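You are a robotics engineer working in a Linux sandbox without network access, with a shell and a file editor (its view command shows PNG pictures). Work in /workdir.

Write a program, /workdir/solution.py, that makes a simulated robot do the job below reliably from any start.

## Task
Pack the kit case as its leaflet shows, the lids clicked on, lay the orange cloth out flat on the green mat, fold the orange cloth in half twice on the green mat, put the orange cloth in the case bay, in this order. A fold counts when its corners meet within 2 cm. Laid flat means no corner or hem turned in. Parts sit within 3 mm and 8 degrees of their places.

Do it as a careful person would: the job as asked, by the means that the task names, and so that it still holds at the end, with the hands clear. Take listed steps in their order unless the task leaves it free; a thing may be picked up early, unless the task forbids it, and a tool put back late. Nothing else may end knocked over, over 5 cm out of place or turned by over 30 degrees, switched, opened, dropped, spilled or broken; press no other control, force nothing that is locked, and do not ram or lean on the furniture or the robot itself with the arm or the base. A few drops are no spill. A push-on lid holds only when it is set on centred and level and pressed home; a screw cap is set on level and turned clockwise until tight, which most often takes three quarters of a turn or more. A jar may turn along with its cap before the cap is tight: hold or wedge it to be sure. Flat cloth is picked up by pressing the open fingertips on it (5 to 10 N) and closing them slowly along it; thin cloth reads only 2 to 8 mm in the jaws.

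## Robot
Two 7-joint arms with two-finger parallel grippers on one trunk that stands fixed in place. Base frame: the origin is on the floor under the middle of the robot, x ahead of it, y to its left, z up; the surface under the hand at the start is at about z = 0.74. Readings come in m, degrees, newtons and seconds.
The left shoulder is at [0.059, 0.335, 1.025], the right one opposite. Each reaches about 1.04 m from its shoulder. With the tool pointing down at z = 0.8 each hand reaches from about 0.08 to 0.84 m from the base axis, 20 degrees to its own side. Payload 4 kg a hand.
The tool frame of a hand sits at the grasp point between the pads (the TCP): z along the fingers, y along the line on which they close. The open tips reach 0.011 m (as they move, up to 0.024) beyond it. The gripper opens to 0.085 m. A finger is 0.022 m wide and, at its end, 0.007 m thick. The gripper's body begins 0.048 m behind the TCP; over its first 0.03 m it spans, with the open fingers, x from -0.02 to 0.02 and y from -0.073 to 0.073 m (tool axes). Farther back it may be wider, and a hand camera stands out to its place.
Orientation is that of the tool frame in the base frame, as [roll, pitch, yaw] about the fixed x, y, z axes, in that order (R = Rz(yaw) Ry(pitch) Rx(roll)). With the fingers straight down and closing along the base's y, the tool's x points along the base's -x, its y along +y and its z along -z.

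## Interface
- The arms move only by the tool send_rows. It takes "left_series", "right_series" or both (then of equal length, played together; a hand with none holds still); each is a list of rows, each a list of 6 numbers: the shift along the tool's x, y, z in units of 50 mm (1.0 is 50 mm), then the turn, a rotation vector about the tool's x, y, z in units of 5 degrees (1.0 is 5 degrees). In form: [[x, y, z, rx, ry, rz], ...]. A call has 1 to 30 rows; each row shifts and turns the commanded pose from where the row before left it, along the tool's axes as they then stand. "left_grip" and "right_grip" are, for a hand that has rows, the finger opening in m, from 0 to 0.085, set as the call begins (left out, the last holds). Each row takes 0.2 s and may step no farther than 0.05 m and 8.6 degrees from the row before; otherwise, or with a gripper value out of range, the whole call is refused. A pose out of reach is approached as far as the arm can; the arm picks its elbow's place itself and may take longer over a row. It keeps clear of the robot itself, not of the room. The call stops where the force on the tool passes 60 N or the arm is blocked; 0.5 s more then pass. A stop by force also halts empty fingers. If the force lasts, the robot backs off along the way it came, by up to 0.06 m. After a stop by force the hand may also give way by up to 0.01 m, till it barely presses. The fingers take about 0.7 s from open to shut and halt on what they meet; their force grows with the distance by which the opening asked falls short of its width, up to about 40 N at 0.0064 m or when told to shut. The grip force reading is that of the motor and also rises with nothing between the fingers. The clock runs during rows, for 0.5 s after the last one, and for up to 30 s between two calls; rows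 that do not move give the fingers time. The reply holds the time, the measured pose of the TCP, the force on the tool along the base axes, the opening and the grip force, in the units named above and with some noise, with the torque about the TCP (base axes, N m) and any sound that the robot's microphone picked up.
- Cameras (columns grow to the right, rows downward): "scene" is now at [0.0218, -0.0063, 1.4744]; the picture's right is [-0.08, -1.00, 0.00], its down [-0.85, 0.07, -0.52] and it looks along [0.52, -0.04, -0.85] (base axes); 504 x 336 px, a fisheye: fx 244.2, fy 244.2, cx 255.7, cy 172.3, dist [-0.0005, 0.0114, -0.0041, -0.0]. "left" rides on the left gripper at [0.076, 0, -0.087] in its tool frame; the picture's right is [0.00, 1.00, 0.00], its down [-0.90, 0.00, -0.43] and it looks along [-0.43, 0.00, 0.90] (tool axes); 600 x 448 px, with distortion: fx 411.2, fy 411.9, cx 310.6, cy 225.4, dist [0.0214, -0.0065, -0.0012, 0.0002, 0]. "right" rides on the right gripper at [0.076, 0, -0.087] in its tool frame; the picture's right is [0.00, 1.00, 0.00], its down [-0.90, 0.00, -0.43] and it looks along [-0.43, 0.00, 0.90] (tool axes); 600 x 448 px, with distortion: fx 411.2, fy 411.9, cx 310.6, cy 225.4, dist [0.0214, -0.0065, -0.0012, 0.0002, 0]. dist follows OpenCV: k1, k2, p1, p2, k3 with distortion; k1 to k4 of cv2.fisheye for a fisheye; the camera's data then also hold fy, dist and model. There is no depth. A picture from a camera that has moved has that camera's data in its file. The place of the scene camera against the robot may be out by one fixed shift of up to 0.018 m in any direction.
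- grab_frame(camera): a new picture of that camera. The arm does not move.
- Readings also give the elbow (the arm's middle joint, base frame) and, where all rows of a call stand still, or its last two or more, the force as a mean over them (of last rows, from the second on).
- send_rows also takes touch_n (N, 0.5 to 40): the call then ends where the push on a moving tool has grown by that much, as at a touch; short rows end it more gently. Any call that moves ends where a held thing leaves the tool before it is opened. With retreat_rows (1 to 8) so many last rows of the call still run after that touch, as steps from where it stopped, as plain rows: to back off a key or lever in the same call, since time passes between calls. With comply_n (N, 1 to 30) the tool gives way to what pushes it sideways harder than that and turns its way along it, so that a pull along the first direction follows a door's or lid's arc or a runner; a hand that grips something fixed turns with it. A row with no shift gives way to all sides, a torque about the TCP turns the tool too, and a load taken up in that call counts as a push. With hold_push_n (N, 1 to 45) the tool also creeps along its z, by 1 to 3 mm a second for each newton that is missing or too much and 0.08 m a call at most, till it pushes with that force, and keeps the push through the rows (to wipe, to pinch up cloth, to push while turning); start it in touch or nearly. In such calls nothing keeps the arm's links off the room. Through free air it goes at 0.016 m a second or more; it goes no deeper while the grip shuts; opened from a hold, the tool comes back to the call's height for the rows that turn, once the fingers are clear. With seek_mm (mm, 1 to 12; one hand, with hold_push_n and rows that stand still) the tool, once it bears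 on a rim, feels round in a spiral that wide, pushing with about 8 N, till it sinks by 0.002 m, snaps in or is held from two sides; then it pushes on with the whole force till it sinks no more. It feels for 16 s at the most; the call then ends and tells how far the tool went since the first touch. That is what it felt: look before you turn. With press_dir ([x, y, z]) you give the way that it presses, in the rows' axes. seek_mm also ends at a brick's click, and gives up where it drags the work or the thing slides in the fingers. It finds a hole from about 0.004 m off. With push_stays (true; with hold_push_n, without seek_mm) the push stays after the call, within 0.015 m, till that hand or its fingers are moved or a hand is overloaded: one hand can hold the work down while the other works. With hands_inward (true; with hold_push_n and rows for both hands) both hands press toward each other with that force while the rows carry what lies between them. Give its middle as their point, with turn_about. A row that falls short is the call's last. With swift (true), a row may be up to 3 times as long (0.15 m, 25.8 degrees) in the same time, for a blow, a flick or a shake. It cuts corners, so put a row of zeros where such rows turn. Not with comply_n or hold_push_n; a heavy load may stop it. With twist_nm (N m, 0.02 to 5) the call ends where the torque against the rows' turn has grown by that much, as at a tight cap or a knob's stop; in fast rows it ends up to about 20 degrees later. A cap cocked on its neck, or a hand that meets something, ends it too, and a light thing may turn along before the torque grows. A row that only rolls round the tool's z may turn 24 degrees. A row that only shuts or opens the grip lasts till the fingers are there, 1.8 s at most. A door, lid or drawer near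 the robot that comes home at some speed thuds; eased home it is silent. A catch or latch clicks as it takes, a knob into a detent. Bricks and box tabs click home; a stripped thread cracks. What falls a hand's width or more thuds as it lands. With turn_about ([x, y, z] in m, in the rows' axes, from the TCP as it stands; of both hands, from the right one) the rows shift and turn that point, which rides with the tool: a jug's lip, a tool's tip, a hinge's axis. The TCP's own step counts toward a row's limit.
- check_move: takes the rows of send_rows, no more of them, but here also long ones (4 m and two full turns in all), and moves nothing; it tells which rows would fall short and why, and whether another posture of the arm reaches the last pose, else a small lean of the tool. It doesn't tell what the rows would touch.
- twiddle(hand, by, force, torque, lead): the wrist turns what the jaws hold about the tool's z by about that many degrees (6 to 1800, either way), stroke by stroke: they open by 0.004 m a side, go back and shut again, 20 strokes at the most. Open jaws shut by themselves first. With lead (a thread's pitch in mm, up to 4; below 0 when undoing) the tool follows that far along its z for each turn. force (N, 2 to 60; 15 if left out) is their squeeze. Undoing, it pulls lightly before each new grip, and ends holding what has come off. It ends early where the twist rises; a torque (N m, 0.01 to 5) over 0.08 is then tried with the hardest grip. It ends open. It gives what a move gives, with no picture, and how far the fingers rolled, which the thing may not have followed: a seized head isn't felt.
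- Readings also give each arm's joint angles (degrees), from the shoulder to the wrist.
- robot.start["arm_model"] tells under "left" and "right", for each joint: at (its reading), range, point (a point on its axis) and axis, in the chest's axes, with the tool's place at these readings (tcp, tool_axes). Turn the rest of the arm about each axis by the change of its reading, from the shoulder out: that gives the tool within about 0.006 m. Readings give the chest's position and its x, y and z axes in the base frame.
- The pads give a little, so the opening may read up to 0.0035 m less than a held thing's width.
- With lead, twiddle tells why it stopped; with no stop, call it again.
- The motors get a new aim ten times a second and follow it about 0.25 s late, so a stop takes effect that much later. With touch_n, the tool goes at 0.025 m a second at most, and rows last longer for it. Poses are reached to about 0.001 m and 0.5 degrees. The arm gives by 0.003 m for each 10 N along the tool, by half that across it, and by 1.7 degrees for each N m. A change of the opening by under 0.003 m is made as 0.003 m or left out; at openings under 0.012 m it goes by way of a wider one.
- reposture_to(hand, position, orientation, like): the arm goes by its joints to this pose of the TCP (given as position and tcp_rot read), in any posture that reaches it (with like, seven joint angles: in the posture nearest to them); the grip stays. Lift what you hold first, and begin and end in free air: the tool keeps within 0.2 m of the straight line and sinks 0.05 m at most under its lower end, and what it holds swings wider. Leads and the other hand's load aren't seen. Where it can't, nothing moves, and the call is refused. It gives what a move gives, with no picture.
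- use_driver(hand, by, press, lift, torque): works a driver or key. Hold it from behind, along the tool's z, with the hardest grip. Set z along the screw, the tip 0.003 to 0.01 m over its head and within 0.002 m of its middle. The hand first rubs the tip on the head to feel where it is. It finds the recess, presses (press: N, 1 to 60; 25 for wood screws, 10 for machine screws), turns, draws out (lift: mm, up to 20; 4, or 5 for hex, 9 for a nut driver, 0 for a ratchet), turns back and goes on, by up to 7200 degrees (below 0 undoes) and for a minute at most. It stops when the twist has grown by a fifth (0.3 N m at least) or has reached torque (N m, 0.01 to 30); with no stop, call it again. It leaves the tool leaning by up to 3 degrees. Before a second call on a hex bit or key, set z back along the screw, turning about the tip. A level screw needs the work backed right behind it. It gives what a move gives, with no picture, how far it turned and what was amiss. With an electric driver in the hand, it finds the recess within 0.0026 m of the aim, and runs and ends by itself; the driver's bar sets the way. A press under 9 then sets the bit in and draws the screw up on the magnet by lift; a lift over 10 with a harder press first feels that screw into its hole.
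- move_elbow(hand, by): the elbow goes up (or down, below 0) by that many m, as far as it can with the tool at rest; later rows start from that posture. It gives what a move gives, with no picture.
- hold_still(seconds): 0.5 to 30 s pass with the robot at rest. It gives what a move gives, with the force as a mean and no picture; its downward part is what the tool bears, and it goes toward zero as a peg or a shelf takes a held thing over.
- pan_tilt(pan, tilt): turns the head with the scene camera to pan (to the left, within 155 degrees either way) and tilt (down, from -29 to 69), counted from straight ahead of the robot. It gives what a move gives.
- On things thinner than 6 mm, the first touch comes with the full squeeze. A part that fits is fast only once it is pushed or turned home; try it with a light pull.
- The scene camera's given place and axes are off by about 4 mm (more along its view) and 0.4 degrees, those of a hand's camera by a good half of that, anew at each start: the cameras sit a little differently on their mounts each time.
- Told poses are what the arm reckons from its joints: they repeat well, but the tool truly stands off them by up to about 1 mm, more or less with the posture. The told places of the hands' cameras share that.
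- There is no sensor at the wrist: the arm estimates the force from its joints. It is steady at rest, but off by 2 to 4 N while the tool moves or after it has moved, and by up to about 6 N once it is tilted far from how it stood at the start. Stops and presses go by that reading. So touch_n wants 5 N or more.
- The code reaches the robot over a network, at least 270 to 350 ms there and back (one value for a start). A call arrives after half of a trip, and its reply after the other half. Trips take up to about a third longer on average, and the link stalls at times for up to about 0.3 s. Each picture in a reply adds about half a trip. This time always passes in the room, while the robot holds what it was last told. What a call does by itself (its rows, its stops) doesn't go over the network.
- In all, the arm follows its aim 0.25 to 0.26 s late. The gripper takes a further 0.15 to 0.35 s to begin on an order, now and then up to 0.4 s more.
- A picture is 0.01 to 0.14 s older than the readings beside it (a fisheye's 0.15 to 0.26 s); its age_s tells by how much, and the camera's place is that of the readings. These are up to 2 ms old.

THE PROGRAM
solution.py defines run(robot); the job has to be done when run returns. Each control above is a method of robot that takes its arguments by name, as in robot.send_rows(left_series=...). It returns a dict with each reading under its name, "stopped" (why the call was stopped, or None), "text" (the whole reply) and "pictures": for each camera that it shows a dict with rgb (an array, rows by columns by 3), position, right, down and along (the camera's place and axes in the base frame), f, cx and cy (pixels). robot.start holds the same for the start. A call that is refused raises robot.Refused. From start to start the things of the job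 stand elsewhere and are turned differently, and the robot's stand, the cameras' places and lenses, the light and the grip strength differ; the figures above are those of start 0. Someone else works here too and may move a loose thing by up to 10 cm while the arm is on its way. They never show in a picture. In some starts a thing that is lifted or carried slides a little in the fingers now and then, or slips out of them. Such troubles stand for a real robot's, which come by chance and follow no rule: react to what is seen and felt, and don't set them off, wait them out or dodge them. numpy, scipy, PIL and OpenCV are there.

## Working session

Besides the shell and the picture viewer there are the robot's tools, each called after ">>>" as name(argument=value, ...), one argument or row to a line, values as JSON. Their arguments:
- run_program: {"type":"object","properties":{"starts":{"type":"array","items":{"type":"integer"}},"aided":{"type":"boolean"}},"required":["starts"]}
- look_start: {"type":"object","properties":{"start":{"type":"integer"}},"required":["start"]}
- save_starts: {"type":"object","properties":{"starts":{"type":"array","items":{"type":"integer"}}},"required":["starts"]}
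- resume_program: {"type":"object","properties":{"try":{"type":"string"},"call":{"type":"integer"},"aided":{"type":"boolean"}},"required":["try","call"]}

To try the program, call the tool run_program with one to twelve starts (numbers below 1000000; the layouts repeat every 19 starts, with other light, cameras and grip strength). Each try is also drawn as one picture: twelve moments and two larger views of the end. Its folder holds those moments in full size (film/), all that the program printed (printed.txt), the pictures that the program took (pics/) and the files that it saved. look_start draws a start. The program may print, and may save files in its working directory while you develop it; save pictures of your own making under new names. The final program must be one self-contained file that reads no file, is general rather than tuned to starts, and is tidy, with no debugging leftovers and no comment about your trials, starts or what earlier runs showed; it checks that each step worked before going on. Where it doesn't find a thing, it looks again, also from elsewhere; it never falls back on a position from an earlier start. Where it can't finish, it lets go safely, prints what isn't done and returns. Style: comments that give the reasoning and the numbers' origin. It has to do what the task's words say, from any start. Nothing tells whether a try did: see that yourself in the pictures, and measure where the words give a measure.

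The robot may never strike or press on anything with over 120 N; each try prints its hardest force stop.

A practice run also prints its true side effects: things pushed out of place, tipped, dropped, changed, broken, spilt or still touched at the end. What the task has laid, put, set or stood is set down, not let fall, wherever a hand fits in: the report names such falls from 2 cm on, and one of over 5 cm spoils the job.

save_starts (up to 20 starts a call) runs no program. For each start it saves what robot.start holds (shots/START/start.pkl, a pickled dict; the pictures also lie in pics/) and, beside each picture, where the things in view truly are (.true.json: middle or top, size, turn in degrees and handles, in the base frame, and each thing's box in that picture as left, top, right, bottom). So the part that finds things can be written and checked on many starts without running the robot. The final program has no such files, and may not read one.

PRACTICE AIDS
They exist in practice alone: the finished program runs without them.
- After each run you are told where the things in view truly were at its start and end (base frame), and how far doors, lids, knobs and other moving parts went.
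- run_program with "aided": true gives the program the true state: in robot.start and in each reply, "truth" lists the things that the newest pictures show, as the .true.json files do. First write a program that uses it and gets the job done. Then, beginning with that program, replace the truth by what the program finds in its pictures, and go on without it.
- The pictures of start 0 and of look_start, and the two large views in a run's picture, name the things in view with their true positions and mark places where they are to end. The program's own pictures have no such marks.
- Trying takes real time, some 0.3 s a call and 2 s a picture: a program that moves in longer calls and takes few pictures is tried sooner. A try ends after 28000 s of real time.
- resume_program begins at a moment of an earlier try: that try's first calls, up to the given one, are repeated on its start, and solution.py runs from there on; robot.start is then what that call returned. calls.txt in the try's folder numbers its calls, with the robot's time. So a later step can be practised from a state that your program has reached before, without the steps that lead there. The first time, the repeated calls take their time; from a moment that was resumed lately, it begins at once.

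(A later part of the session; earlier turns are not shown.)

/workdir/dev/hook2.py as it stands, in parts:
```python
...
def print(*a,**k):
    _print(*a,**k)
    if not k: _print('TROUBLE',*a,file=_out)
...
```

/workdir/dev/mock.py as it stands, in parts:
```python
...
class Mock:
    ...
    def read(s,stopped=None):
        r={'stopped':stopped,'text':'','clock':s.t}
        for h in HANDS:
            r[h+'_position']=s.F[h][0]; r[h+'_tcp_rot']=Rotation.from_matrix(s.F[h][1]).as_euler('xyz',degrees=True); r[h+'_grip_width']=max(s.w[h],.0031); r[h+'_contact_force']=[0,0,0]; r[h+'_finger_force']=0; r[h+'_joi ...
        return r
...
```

```bash
cd /workdir && cut -c1-200 runs/072_start202/log.txt | sed -n 18,75p; cat src/25_things.py
```

```text
19 r 0.4444 -0.1954 0.9302 -180 -0 -0 F 1.2 -0.7 -1.3 w 0.0852 0.0 q 8 19 -13 100 5 60 -24 t 49.6 60  
20 pic right 026_right
21 r 0.4459 -0.1952 0.8699 -90 0 0 F 0.7 -0.9 -0.1 w 0.0852 0.0 q -5 28 -34 106 20 51 51 t 53.6 65  
22 pic right 029_right
23 r 0.4458 -0.1947 0.8705 -245 0 -0 F 0.4 -0.8 -2.0 w 0.0852 0.1 q 23 23 6 107 -3 49 -81 t 59.0 71  
24 r 0.4461 -0.1951 0.8705 -260 0 -0 F 0.0 -1.2 -2.6 w 0.0852 0.1 q 26 23 10 107 -5 49 -94 t 60.4 74  
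25 pic right 033_right
26 r 0.4459 -0.1953 0.8796 -260 0 -0 F 0.9 -1.3 -2.4 w 0.0852 0.0 q 26 23 10 106 -4 50 -94 t 62.4 78  
27 r 0.4006 -0.4002 1.0005 -180 -0 0 F 1.3 0.3 -2.8 w 0.0852 0.1 q -6 7 6 103 0 69 13 t 65.5 80  
28 r 0.3996 -0.4003 0.9999 -180 -0 -0 F 1.8 0.2 -1.9 w 0.0852 0.0 q -12 7 0 103 0 69 12 t 66.8 82 {'hand': 'right'} 
29 l 0.5882 0.2805 1.0607 180 25 0 F -0.5 -0.7 2.4 w 0.0852 0.2 q 0 11 -8 92 6 51 -11 t 69.4 85  
30 pic left 039_left
31 l 0.5733 0.2503 1.0599 180 25 0 F -1.7 -1.5 1.4 w 0.0852 0.1 q 4 10 -9 93 9 52 -17 t 72.4 90  
32 pic left 042_left
33 l 0.4428 0.3398 1.0593 180 25 -0 F -1.2 -2.0 1.2 w 0.0852 0.1 q -5 -8 -2 113 -2 50 4 t 75.1 95  
34 pic left 044_left
35 l 0.4430 0.1388 1.0598 180 25 -0 F -0.4 -2.9 0.7 w 0.0852 0.0 q 8 1 -30 103 19 56 -46 t 78.0 99  
36 pic left 047_left
37 l 0.4446 -0.0607 1.0600 180 25 -0 F -0.3 -1.7 1.3 w 0.0852 0.0 q 36 24 -33 78 37 73 -74 t 80.7 103  
38 pic left 049_left
39 l 0.5148 -0.0690 0.8399 90 -0 -0 F -0.4 -1.6 0.8 w 0.0624 0.1 q 20 58 -50 63 42 75 23 t 90.2 122  
40 pic left 052_left
41 l 0.5153 -0.0694 0.8074 90 0 0 F -0.4 -1.9 -0.1 w 0.0624 0.0 q 20 60 -49 65 44 71 22 t 92.4 126  
42 l 0.5153 -0.0690 0.7611 90 0 0 F -1.1 -0.4 2.4 w 0.0624 0.0 q 20 64 -48 67 47 67 20 t 95.4 129 {'touch_n': 7} 
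43 l 0.5153 -0.0694 0.7618 90 0 -0 F -1.4 -0.3 1.4 w 0.042 32.2 q 20 64 -48 67 47 67 20 t 97.8 133  
44 pic left 057_left
45 l 0.5162 -0.0688 0.8502 90 0 -0 F -2.2 0.3 0.5 w 0.0355 0.2 q 20 57 -50 63 42 76 24 t 100.2 138  ['stopped in row 3 (left hand): the held thing left the tool; the commanded pose is now the measured
46 l 0.5156 -0.0700 0.8498 90 0 -0 F -1.6 -0.9 0.5 w 0.0355 0.1 q 20 57 -50 62 42 76 24 t 101.3 138  
47 l 0.5549 0.3643 0.8511 90 -0 0 F -1.8 -0.1 -0.1 w 0.0355 0.0 q -35 48 -57 89 43 66 58 t 104.5 142  
48 pic left 062_left
TROUBLE Looking again, because the red pot has slipped out.
49 l 0.5551 0.3640 0.8514 90 -0 0 F -1.7 0.5 0.0 w 0.0624 0.1 q -35 48 -57 89 43 66 58 t 106.9 146  
50 l 0.5566 0.3530 0.8598 90 0 -0 F -1.2 -2.2 1.0 w 0.0852 0.1 q -34 48 -57 89 42 67 58 t 108.6 148  
51 pic left 066_left
KIT seated ('red', 'pot') False
52 l 0.5565 0.3525 0.8803 90 0 -0 F -1.1 -1.5 -0.9 w 0.0852 0.1 q -34 46 -58 87 41 69 59 t 110.4 151  
53 l 0.5735 0.2495 1.0599 180 25 0 F 0.2 -1.1 0.8 w 0.0852 0.1 q -22 15 -44 92 22 54 -28 t 114.4 155  
54 pic left 070_left
55 l 0.4430 0.3389 1.0597 180 25 -0 F 0.6 -1.9 1.4 w 0.0852 0.0 q -38 -9 -29 112 -10 51 12 t 117.4 160  
56 pic left 072_left
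57 l 0.4447 0.1385 1.0600 180 25 0 F -1.3 -1.8 -0.2 w 0.0852 0.1 q -23 5 -66 102 25 57 -51 t 120.4 164  
58 pic left 074_left
59 l 0.4422 -0.0598 1.0602 180 25 0 F 0.0 -1.6 1.6 w 0.0852 0.1 q 25 30 -55 78 49 80 -83 t 123.0 167  
60 pic left 077_left
61 l 0.5749 0.2490 1.0597 180 25 -0 F 0.1 -1.9 0.8 w 0.0852 0.0 q -35 22 -66 92 36 59 -38 t 131.1 181  
62 pic left 080_left
63 l 0.4433 0.3390 1.0603 180 25 -0 F 1.0 -2.6 0.1 w 0.0852 0.1 q -100 20 -118 111 30 56 -27 t 134.3 186  
64 pic left 082_left
65 l 0.4439 0.1394 1.0591 180 25 0 F -1.1 -2.2 0.4 w 0.0852 0.1 q -87 -4 -118 103 11 53 -36 t 136.9 190  
66 pic left 084_left
67 l 0.4446 -0.0609 1.0604 180 25 -0 F 0.4 -1.5 0.6 w 0.0852 0.1 q -94 -26 -131 78 -3 64 -42 t 139.6 194  
68 pic left 087_left
69 l 0.3989 0.4007 1.0008 180 -0 -0 F -1.0 -0.5 1.3 w 0.0852 0.0 q -144 -14 -116 101 -13 72 30 t 148.5 209  
70 l 0.4002 0.3996 1.0001 180 -0 -0 F -2.5 -0.6 0.1 w 0.0852 0.0 q -16 7 -5 102 0 69 11 t 155.2 216 {'hand': 'left'} 
71 l 0.5727 0.2490 1.0591 180 25 0 F 0.6 -2.4 2.3 w 0.0852 0.1 q 2 11 -12 93 10 52 -18 t 157.9 218  
72 pic left 093_left
73 l 0.4427 0.3393 1.0600 180 25 0 F -0.1 -2.7 1.2 w 0.0852 0.0 q -8 -8 -4 113 -2 50 4 t 160.7 223  
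74 pic left 095_left
# ---------------------------------------------------------------------------------- the kit's things
# The case, in its own frame: a tray with 6 mm walls and, along its front, a block with the wells.

CASE = vec(0.236, 0.240)
CASE_FLOOR = TABLE + 0.006
BLOCK_TOP = TABLE + 0.022
WALL_TOP = TABLE + 0.030
BLOCK_BACK = -0.060
WELLS = [vec(-0.089, 0.084), vec(-0.089, 0.024), vec(-0.089, -0.036)]
HOLE = vec(-0.089, -0.090)
BAY_MIDDLE = vec(0.026, 0)
BAY = vec(0.172, 0.228)
LEAFLET_ORDER = ('red', 'yellow', 'blue')   # the pots from left to right

# The parts are turned shapes.  hulls: convex lengths from the top down, as (radius, height).
# rings: edges on the top.  grip: the fingertips' height over the foot.  seat: the foot's height
# once packed.  mouth: the height of the opening that it goes into.
Shape = namedtuple('Shape', 'radius height hulls rings grip seat mouth')
SHAPES = {
    'pot': Shape(0.022, 0.042, [[(0.022, 0), (0.022, 0.042)]], [0.0219, 0.0191],
                 0.021, CASE_FLOOR, BLOCK_TOP),
    'lid': Shape(0.022, 0.016, [[(0.0219, 0.007), (0.0219, 0.015), (0.0213, 0.016)]], [0.0213],
                 0.0065, CASE_FLOOR + 0.036, CASE_FLOOR + 0.042),
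    'pusher': Shape(0.012, 0.056, [[(0.009, 0.030), (0.012, 0.040), (0.012, 0.050), (0.009, 0.056)],
                                   [(0.0088, 0), (0.0088, 0.030)]], [0.009],
                    0.032, CASE_FLOOR, BLOCK_TOP)}


class Case:
    def __init__(self, xy, yaw):
        self.xy, self.yaw = xy, yaw

    def at(self, local):
        return self.xy + turned(local, self.yaw)

    def local(self, xy):
        return turned(xy - self.xy, -self.yaw)

    def distance(self, xy):
        return norm(np.maximum(abs(self.local(xy)) - CASE / 2, 0))

    def covers(self, view):
        """The case's part of a picture, with a margin; its wood is much like the cloth in colour."""
        box = np.concatenate([at_height(strokes(self.at(rectangle(CASE + 0.012)))[:, 0], z)
                              for z in (TABLE, WALL_TOP)])
        hull = cv2.convexHull(view.pixels(box).round().astype(np.int32))
        return cv2.fillConvexPoly(0 * view.clear, hull, 1) > 0

    def edges(self):
        """The block's top, both edges of each well's chamfer and both of the walls' top."""
        x, y = CASE / 2
        loops = [at_height([(-x, -y), (BLOCK_BACK, -y), (BLOCK_BACK, y), (-x, y)], BLOCK_TOP),
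                 at_height([(BLOCK_BACK, -y), (x, -y), (x, y), (BLOCK_BACK, y),
                            (BLOCK_BACK, y - 0.006), (x - 0.006, y - 0.006),
                            (x - 0.006, 0.006 - y), (BLOCK_BACK, 0.006 - y)], WALL_TOP)]
        for middle, radius in [*((well, 0.0226) for well in WELLS), (HOLE, 0.0094)]:
            loops += [at_height(middle + circle(radius + wider), BLOCK_TOP - 0.0015 + wider)
                      for wider in (0, 0.0015)]
        lines = np.concatenate([strokes(loop) for loop in loops])
        return at_height(self.at(lines[..., :2]), lines[..., 2])

    def refitted(self, views, span, step):
        """The case as these views show it, and how clearly.  It turns about its middle well."""
        pivot, lines = self.at(WELLS[1]), self.edges()

        def moved(points, values):
            return at_height(pivot + values[:2] + turned(points[..., :2] - pivot, values[2]), points[..., 2])

        sights = []
        for view in views:
            covered = cv2.dilate(sum(view.colour(name) for name in LEAFLET_ORDER), np.ones((7, 7)))
            sights.append((view, lines[view.sample(covered, view.pixels(lines.mean(1))[None])[0] < 0.5]))
        degrees = np.degrees(1 / 0.15)          # per metre of shift at the case's far end
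        values, clearness = fit_edges(sights, moved, [span, span, span * degrees],
                                      [step, step, step * degrees])
        return Case(moved(at_height(self.xy, 0), values)[:2], self.yaw + values[2]), clearness

    def colour_order(self, view):
        """The colour tags on the front, under the wells; they repeat the leaflet's picture."""
        patch = np.stack(np.meshgrid(np.linspace(-0.012, 0.012, 9), np.linspace(0.006, 0.016, 5)), -1)
        shares = {}
        for index, well in enumerate(WELLS):
            front = np.stack([0 * patch[..., 0] - CASE[0] / 2, well[1] + patch[..., 0]], -1)
            pixels = view.pixels(at_height(self.at(front), TABLE + patch[..., 1]))
            for name in LEAFLET_ORDER:
                shares[index, name] = view.sample(view.colour(name), pixels).mean()
        order = max(itertools.permutations(LEAFLET_ORDER),
                    key=lambda order: sum(shares[entry] for entry in enumerate(order)))
        return order if min(shares[entry] for entry in enumerate(order)) > 0.3 else LEAFLET_ORDER


def part_edges(view, shape, foot, axes=np.eye(3)):
    """The edges that a part shows to a view: the rings on its top and its outline."""
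    def ring(radius, height):
        return foot + at_height(circle(radius), height) @ axes.T

    lines = [strokes(ring(radius, shape.height)) for radius in shape.rings]
    nearer = []
    for hull in shape.hulls:
        points = np.concatenate([ring(*entry) for entry in hull])
        pixels = view.pixels(points).astype(np.float32)
        order = cv2.convexHull(pixels, returnPoints=False)[:, 0]
        outline = strokes(points[order])
        lines.append(outline[[all(cv2.pointPolygonTest(cover, tuple(pixel), False) < 0 for cover in nearer)
                              for pixel in view.pixels(outline.mean(1))]])
        nearer.append(pixels[order])
    return np.concatenate(lines)


def likeness(view, part, xy, z):
    """0 to 1: is the top of the part's colour, set off from what is round it, and open or shut?

    A lid's face is even to within a tenth; inside a pot's rim the light falls off by a fifth
    or more.
    """
    colour, kind = part
    shape = SHAPES[kind]

    def ring(image, radius, depth=0.0):
        points = at_height(xy + circle(radius), z + shape.height - depth)
        return view.sample(image, view.pixels(points[shown])[None])[0]

    shown = view.sees(at_height(xy + circle(shape.radius), z + shape.height))
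    if not shown.any():
        return 0.0
    filled = ring(view.colour(colour), shape.radius - 0.003, 0.002).mean()
    spilt = ring(view.colour(colour), shape.radius + 0.004, 0.006).mean()
    score = min(filled / 0.8, 1) * min((1 - spilt) / 0.4, 1)
    if kind == 'pusher':
        return score if z == TABLE else 1.0     # in the case it is brown on brown
    face = np.array([ring(view.value, radius) for radius in (0.005, 0.011, 0.0172)]) + 0.001
    dark, bright = np.percentile(face, [10, 90])
    under_rim = np.median(face[2] / (ring(view.value, 0.0208) + 0.001))
    shut = (np.clip((dark / bright - 0.82) / 0.08, 0, 1) + np.clip((under_rim - 0.9) / 0.07, 0, 1)) / 2
    return score * (0.4 + 0.6 * (shut if kind == 'lid' else 1 - shut))


def fit_standing(views, kind, xy, z, span):
    """Where near xy a part stands on the level z, and how clear its edges are."""
    for reach in (span, 0.002):
        sights = [(view, part_edges(view, SHAPES[kind], at_height(xy, z))) for view in views]
        shift, clearness = fit_edges(sights, lambda points, shift: points + at_height(shift, 0),
                                     [reach, reach], [0.001, 0.001])
        xy = xy + shift
    return xy, clearness


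def fit_part(views, part, xy, z=TABLE, span=0.012):
    """The same from the views that show its top, with a score of about 0.8 if it is that part."""
    shape = SHAPES[part[1]]
    top = at_height(xy + circle(shape.radius, 12), z + shape.height)
    views = [view for view in views if view.sees(top).mean() > 0.8]
    if not views:
        return xy, 0.0
    xy, clearness = fit_standing(views, part[1], xy, z, span)
    return xy, clearness * np.mean([likeness(view, part, xy, z) for view in views])


def fit_held(view, kind, fingertips, axes):
    """How a part sits in the jaws: its foot's shift in the tool's axes, and its tilt.

    The jaws centre it along y, so it can only slide along x and z and turn about y.
    """
    shape = SHAPES[kind]
    upright = axes @ FINGERS_DOWN
    foot = fingertips - upright[:, 2] * shape.grip
    middle = foot + upright[:, 2] * (shape.grip + shape.height) / 2

    def moved(points, values):
        turn = Rotation.from_rotvec(axes[:, 1] * values[3], degrees=True).as_matrix()
        return middle + (points - middle) @ turn.T + axes @ values[:3]

    values, clearness = fit_edges([(view, part_edges(view, shape, foot, upright))], moved,
                                  [0.009, 0.001, 0.013, 12], [0.0008, 0.001, 0.001, 3])
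    return (moved(foot, values) - foot) @ axes, values[3], clearness


def find_part(views, part, plan, allowed):
    """The places where a part may be, best first, each with its score."""
    colour, kind = part
    shape = SHAPES[kind]
    z = TABLE + shape.height - 0.004
    disc = plan.disc(shape.radius - 0.003).astype(np.float32)
    band = plan.disc(shape.radius + 0.014).astype(np.float32)
    patch, seen = 0, 0
    for view in views:
        mask = plan.of(view, view.colour(colour), z)
        inner, whole = (cv2.filter2D(mask, -1, kernel) for kernel in (disc, band))
        patch = patch + inner / disc.sum() - (whole - inner) / (band.sum() - disc.sum())
        seen = seen + plan.of(view, view.clear, z)
    patch = np.where(allowed(plan.xy), patch / np.maximum(seen, 1), 0)
    found = []
    for _ in range(4):
        xy, value = plan.best(patch)
        if value < 0.2:
            break
        found.append(fit_part(views, part, xy))
        patch[norm(plan.xy - xy) < 0.03] = 0
    return sorted(found, key=lambda entry: -entry[1])
```

```bash
cd /workdir && cat > dev/an1.py <<'E'
import glob,re,ast,numpy as np
for d in sorted(glob.glob('runs/07[012]_*')+glob.glob('runs/069_*')):
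    L=open(d+'/log.txt').read().split('\n')
    ix=[i for i,l in enumerate(L) if 'push_stays' in l]
    if not ix: continue
    i=ix[0]; C=None
    for l in L[:i][::-1]:
        m=re.search(r'pic \w+ \S+ (\[\[.*\]\])',l)
        if m: C=np.array(ast.literal_eval(m[1]))*1000; break
    sh=[l for l in L[:i] if l.startswith('SHEET')]
    lean=[l.split() for l in L[:i] if re.match(r'\d+ l \S+ \S+ 0\.75[45]',l)]
    s=''
    if C is not None:
        C=C[np.argsort(C[:,0])]; s=' '.join('(%d,%d,%d)'%tuple(np.round(c-[C[k//2*2,0],C[k//2*2,1],740])) for k,c in enumerate(C))
    g=[l for l in L[i:i+22] if l.startswith('GRIP')][:2]
    lp=[l.split() for l in L[i:i+22] if re.match(r'\d+ l ',l)][:3]
    print(d[5:].replace('_start',' '),sh[-1][6:].replace('[','').replace(']',''),'lean1',lean[-1][6] if lean else '',s,'|',re.sub(r'[^\d. ]','',' '.join(g)).split()[:2],'|',' '.join(lp[0][2:8]+lp[0][9:12]),'|',' '.join(lp[1][2:8]+lp[1][9:14]))
E
python dev/an1.py; for s in 130 100 119 108 114 129; do echo == $s; awk '/ clear /{p=1} p' runs/071_start$s/log.txt | grep -E "^GRIP|^NOTE.*(clear|ploughed|hang|bay)" | cut -c1-120; done; grep -n -E "^(KIT|TROUBLE)" runs/072_start206/log.txt
```

```text
070 114 0.508  0.5042 -0.2152 0.1 0.2578 0.1769 0.0022 lean1 -26 (0,0,3) (1,-1,1) (0,0,5) (3,1,1) | ['0.0041', '0.0041'] | 0.5071 -0.1480 0.7425 270 0 -15 -1.6 1.6 8.6 | 0.5078 -0.1512 0.7453 270 0 -16 -0.4 -0.4 13.3 w 0.0153
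070 119 0.507  0.6544 -0.1141 0.9 0.2566 0.1778 0.0023 lean1 -9 (0,0,3) (1,0,1) (0,0,21) (9,8,1) | ['0.0044', '0.0044'] | 0.6560 -0.0436 0.7416 270 0 -15 -1.7 3.0 11.5 | 0.6566 -0.0461 0.7444 270 0 -15 -3.1 -0.4 12.1 w 0.0125
070 121 0.506  0.5539 -0.1647 0.6 0.2579 0.1767 0.005 lean1 -22 (0,0,3) (0,1,1) (0,0,15) (4,5,1) | ['0.0064', '0.0064'] | 0.5566 -0.0954 0.7417 270 0 -15 -1.6 3.2 10.9 | 0.5553 -0.0980 0.7447 270 0 -15 -1.2 0.5 13.3 w 0.014
070 122 0.508  0.6539 -0.1154 1.2 0.258 0.177 0.0051 lean1 -9 (0,0,1) (5,-3,3) (0,0,1) (1,-7,4) | ['0.0044', '0.0044'] | 0.6559 -0.0470 0.7428 270 -0 -15 -1.5 1.7 7.8 | 0.6551 -0.0500 0.7453 270 -0 -15 -2.2 -0.6 13.1 w 0.0124
070 126 0.505  0.5554 -0.114  0.8 0.2573 0.1765 0.003 lean1 -27 (0,0,1) (5,-2,7) (0,0,1) (3,-2,3) | ['0.0044', '0.0044'] | 0.5588 -0.0453 0.7421 270 0 -15 -0.2 2.6 11.5 | 0.5606 -0.0475 0.7453 270 1 -16 0.9 -2.5 12.2 w 0.012
070 128 0.504  0.6048 -0.1138 0.4 0.2564 0.1766 0.0035 lean1 -18 (0,0,5) (1,0,3) (0,0,3) (3,2,1) | ['0.0033', '0.003'] | 0.6077 -0.0445 0.7422 270 -0 -15 -1.8 2.2 11.7 | 0.6072 -0.0465 0.7451 270 -0 -16 -1.8 0.1 12.1 w 0.0126
070 129 0.502  0.5057 -0.1142 0.6 0.2559 0.1763 0.0025 lean1 -35 (0,0,5) (3,-4,6) (0,0,5) (0,2,1) | ['0.0056', '0.0056'] | 0.5076 -0.0438 0.7417 269 -0 -15 -1.6 2.6 11.3 | 0.5074 -0.0463 0.7444 270 -0 -15 -0.5 -1.5 11.1 w 0.0148
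070 130 0.506  0.5059 -0.214  0.7 0.259  0.1756 0.0036 lean1 -26 (0,0,1) (8,-1,3) (0,0,1) (4,-4,6) | ['0.0052', '0.0052'] | 0.5092 -0.1476 0.7425 270 -0 -15 1.8 -0.4 10.0 | 0.5071 -0.1499 0.7451 270 -0 -15 -2.7 0.4 12.2 w 0.0133
070 131 0.503  0.5058 -0.2128 1.3 0.2571 0.1761 0.0043 lean1 -25 (0,0,1) (6,2,2) (0,0,1) (0,-2,3) | ['0.0052', '0.0052'] | 0.5103 -0.1469 0.7420 270 1 -15 0.3 1.9 11.5 | 0.5127 -0.1491 0.7448 270 2 -16 1.7 0.0 13.4 w 0.0135
071 100 0.505  0.6537 -0.1137 0.8 0.2569 0.1768 0.0044 lean1 -9 (0,0,2) (1,2,1) (0,0,3) (6,2,1) | ['0.0061', '0.0061'] | 0.6559 -0.0443 0.7423 270 -0 -15 -1.9 4.2 11.1 | 0.6562 -0.0454 0.7443 270 0 -15 -2.9 2.6 10.7 w 0.0115
071 103 0.527  0.6532 -0.1153 0.6 0.2611 0.1817 0.0127 lean1 -9 (0,0,1) (11,1,1) (0,0,1) (16,-33,1) | ['0.0067', '0.0019'] | 0.6545 -0.0439 0.7415 271 0 -15 -1.2 1.9 11.2 | 0.6547 -0.0462 0.7446 271 0 -15 -0.8 -0.7 12.1 w 0.0128
071 108 0.507  0.5548 -0.1653 0.5 0.2578 0.1767 0.0043 lean1 -22 (0,0,2) (3,2,1) (0,0,11) (4,2,1) | ['0.0051', '0.0051'] | 0.5575 -0.0956 0.7420 269 -0 -15 -0.7 3.0 11.1 | 0.5586 -0.0975 0.7446 269 -0 -15 0.7 -0.6 10.9 w 0.0136
071 114 0.507  0.5052 -0.2154 0.8 0.2572 0.1773 0.0032 lean1 -26 (0,0,3) (1,0,1) (0,0,23) (12,12,1) | ['0.006', '0.006'] | 0.5061 -0.1450 0.7423 270 -0 -15 -0.8 2.6 11.4 | 0.5055 -0.1476 0.7450 270 -0 -15 -1.9 1.4 11.9 w 0.0153
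071 119 0.505  0.6552 -0.1137 0.9 0.2567 0.177  0.0046 lean1 -9 (0,0,5) (0,2,1) (0,0,6) (6,3,1) | ['0.0039', '0.0039'] | 0.6560 -0.0435 0.7413 271 0 -15 -1.6 2.0 12.6 | 0.6560 -0.0450 0.7443 271 0 -15 -2.7 1.3 12.0 w 0.0135
071 121 0.503  0.5545 -0.165  1.1 0.258  0.1758 0.0057 lean1 -22 (0,0,1) (3,2,1) (0,0,3) (5,1,1) | ['0.0036', '0.0024'] | 0.5559 -0.0963 0.7418 270 -0 -15 -1.8 3.2 10.5 | 0.5557 -0.0980 0.7444 270 0 -15 -0.9 1.6 11.8 w 0.014
== 130
NOTE 329 clear     at 488 -76 744   3  -2   4 |  -1   0   0 |   1  -0  -0 |   9  -0  -2 top 16 spread 10
GRIP [0.0044]
GRIP 0.0044
NOTE 361 ploughed  at 480 -68 744   4  -5   4 |   0   0   0 |   0   0  -0 |   9  -1  -2 top 41 spread 10
NOTE 363 hang      at 582 -77 790 -12 -10  13 |  -1  -2   1 |   1   2  -1 |   9  -5  -1 top 180 spread 26
NOTE 375 bay       at 558 240 750   3  -4   4 |  -1  -0   0 |   1   0  -0 |   1  -2  -2 top 25 spread 8
== 100
NOTE 320 clear     at 504 19 742   0   0   2 |  -2  -1   0 |   2   1  -0 |   8  -1  -0 top 16 spread 10
GRIP [0.0099]
GRIP 0.0067
NOTE 352 ploughed  at 496 24 742  -0   0   2 |  -2  -0   0 |   2   0  -0 |   8  -2  -0 top 44 spread 10
NOTE 354 hang      at 608 22 798  -5  -0   7 |  -1  -0   0 |   1   0   0 |   8  -4   3 top 183 spread 14
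NOTE 363 bay       at 708 334 749   2  -0   3 |  -0  -0   1 |   0   0  -1 |   2  -2  -2 top 20 spread 5
== 119
NOTE 324 clear     at 512 21 742  -2  -2   4 |  -2   0   0 |   2   0  -0 |  14   0  -0 top 19 spread 16
GRIP [0.0036]
GRIP [0.0044]
NOTE 356 ploughed  at 504 35 742  -0  -2   2 |  -2   0   0 |   2   0  -0 |  16  -3  -0 top 38 spread 18
NOTE 358 hang      at 611 32 803 -10  -5   3 |  -1   0   1 |   1   0  -1 |  11 -12   6 top 184 spread 22
NOTE 370 bay       at 714 351 748  -2  -4   4 |  -0   0   1 |   0   0  -1 |  12  -9  -1 top 23 spread 15
== 108
NOTE 352 clear     at 492 -26 742  -2  -2   2 |  -2   0   0 |   2  -0  -0 |  16   2  -0 top 18 spread 20
GRIP [0.0037]
GRIP [0.0044]
NOTE 384 ploughed  at 486 -15 742  -4  -1   2 |  -2   0   0 |   2   0  -0 |  18   1  -0 top 38 spread 21
NOTE 386 hang      at 584 -18 802 -12  -2   2 | -10  -0   1 |  10   0  -1 |  16  -6   5 top 184 spread 28
NOTE 395 bay       at 614 300 748  -3  -4   2 |  -1  -0   1 |   1   0  -1 |  14  -2  -1 top 22 spread 18
== 114
NOTE 337 clear     at 487 -79 741  -2  -1   2 |  -2  -1   0 |   2   1   0 |   9   0   0 top 16 spread 11
GRIP [0.0043]
GRIP [0.0071]
NOTE 371 ploughed  at 474 -76 741   0   2   1 |  -3  -0   0 |   3   0   0 |  14  -0   0 top 34 spread 17
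NOTE 373 hang      at 593 -76 788 -12   4   9 |  -1   0   1 |   1  -0  -1 |   8 -12   2 top 175 spread 27
== 129
NOTE 320 clear     at 491 24 744   2  -3   4 |  -2  -1   2 |   2   1  -2 |  15   2  -2 top 18 spread 18
GRIP [0.0064]
GRIP 0.0084
GRIP 0.0112
GRIP 0.0039
NOTE 382 ploughed  at 453 22 746  18   4  -0 |  -1  -0   4 |   1   0  -4 |  15   0  -4 top 65 spread 20
NOTE 384 hang      at 575 16 788  -1   2  24 |  -5  -2   2 |   5   2  -2 |  13  -9   2 top 178 spread 28
50:KIT insert ('red', 'pot') (np.True_, False)
55:KIT seated ('red', 'pot') True
68:KIT insert ('yellow', 'pot') (np.True_, False)
73:KIT seated ('yellow', 'pot') True
86:KIT insert ('blue', 'pot') (np.True_, False)
91:KIT seated ('blue', 'pot') True
105:KIT insert ('red', 'lid') (np.True_, True)
110:KIT seated ('red', 'lid') True
117:TROUBLE Looking again, because the yellow lid is not in the jaws.
122:KIT seated ('yellow', 'lid') False
147:KIT insert ('yellow', 'lid') (np.True_, False)
154:KIT press ('yellow', 'lid') True
157:KIT seated ('yellow', 'lid') True
171:KIT insert ('blue', 'lid') (np.True_, True)
176:KIT seated ('blue', 'lid') True
189:KIT insert ('dark', 'pusher') (np.True_, False)
194:KIT seated ('dark', 'pusher') True
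542:KIT seated ('red', 'lid') True
545:KIT seated ('yellow', 'lid') True
548:KIT seated ('blue', 'lid') True
551:KIT seated ('dark', 'pusher') True
557:TROUBLE The kit is packed and the folded cloth lies in the bay.
Traceback (most recent call last):
  File "/workdir/dev/an1.py", line 17, in <module>
    print(d[5:].replace('_start',' '),sh[-1][6:].replace('[','').replace(']',''),'lean1',lean[-1][6] if lean else '',s,'|',re.sub(r'[^\d. ]','',' '.join(g)).split()[:2],'|',' '.join(lp[0][2:8]+lp[0][9:12]),'|',' '.join(lp[1][2:8]+lp[1][9:14]))
                                                                                                                                                                                                                           ~~^^^
IndexError: list index out of range
```

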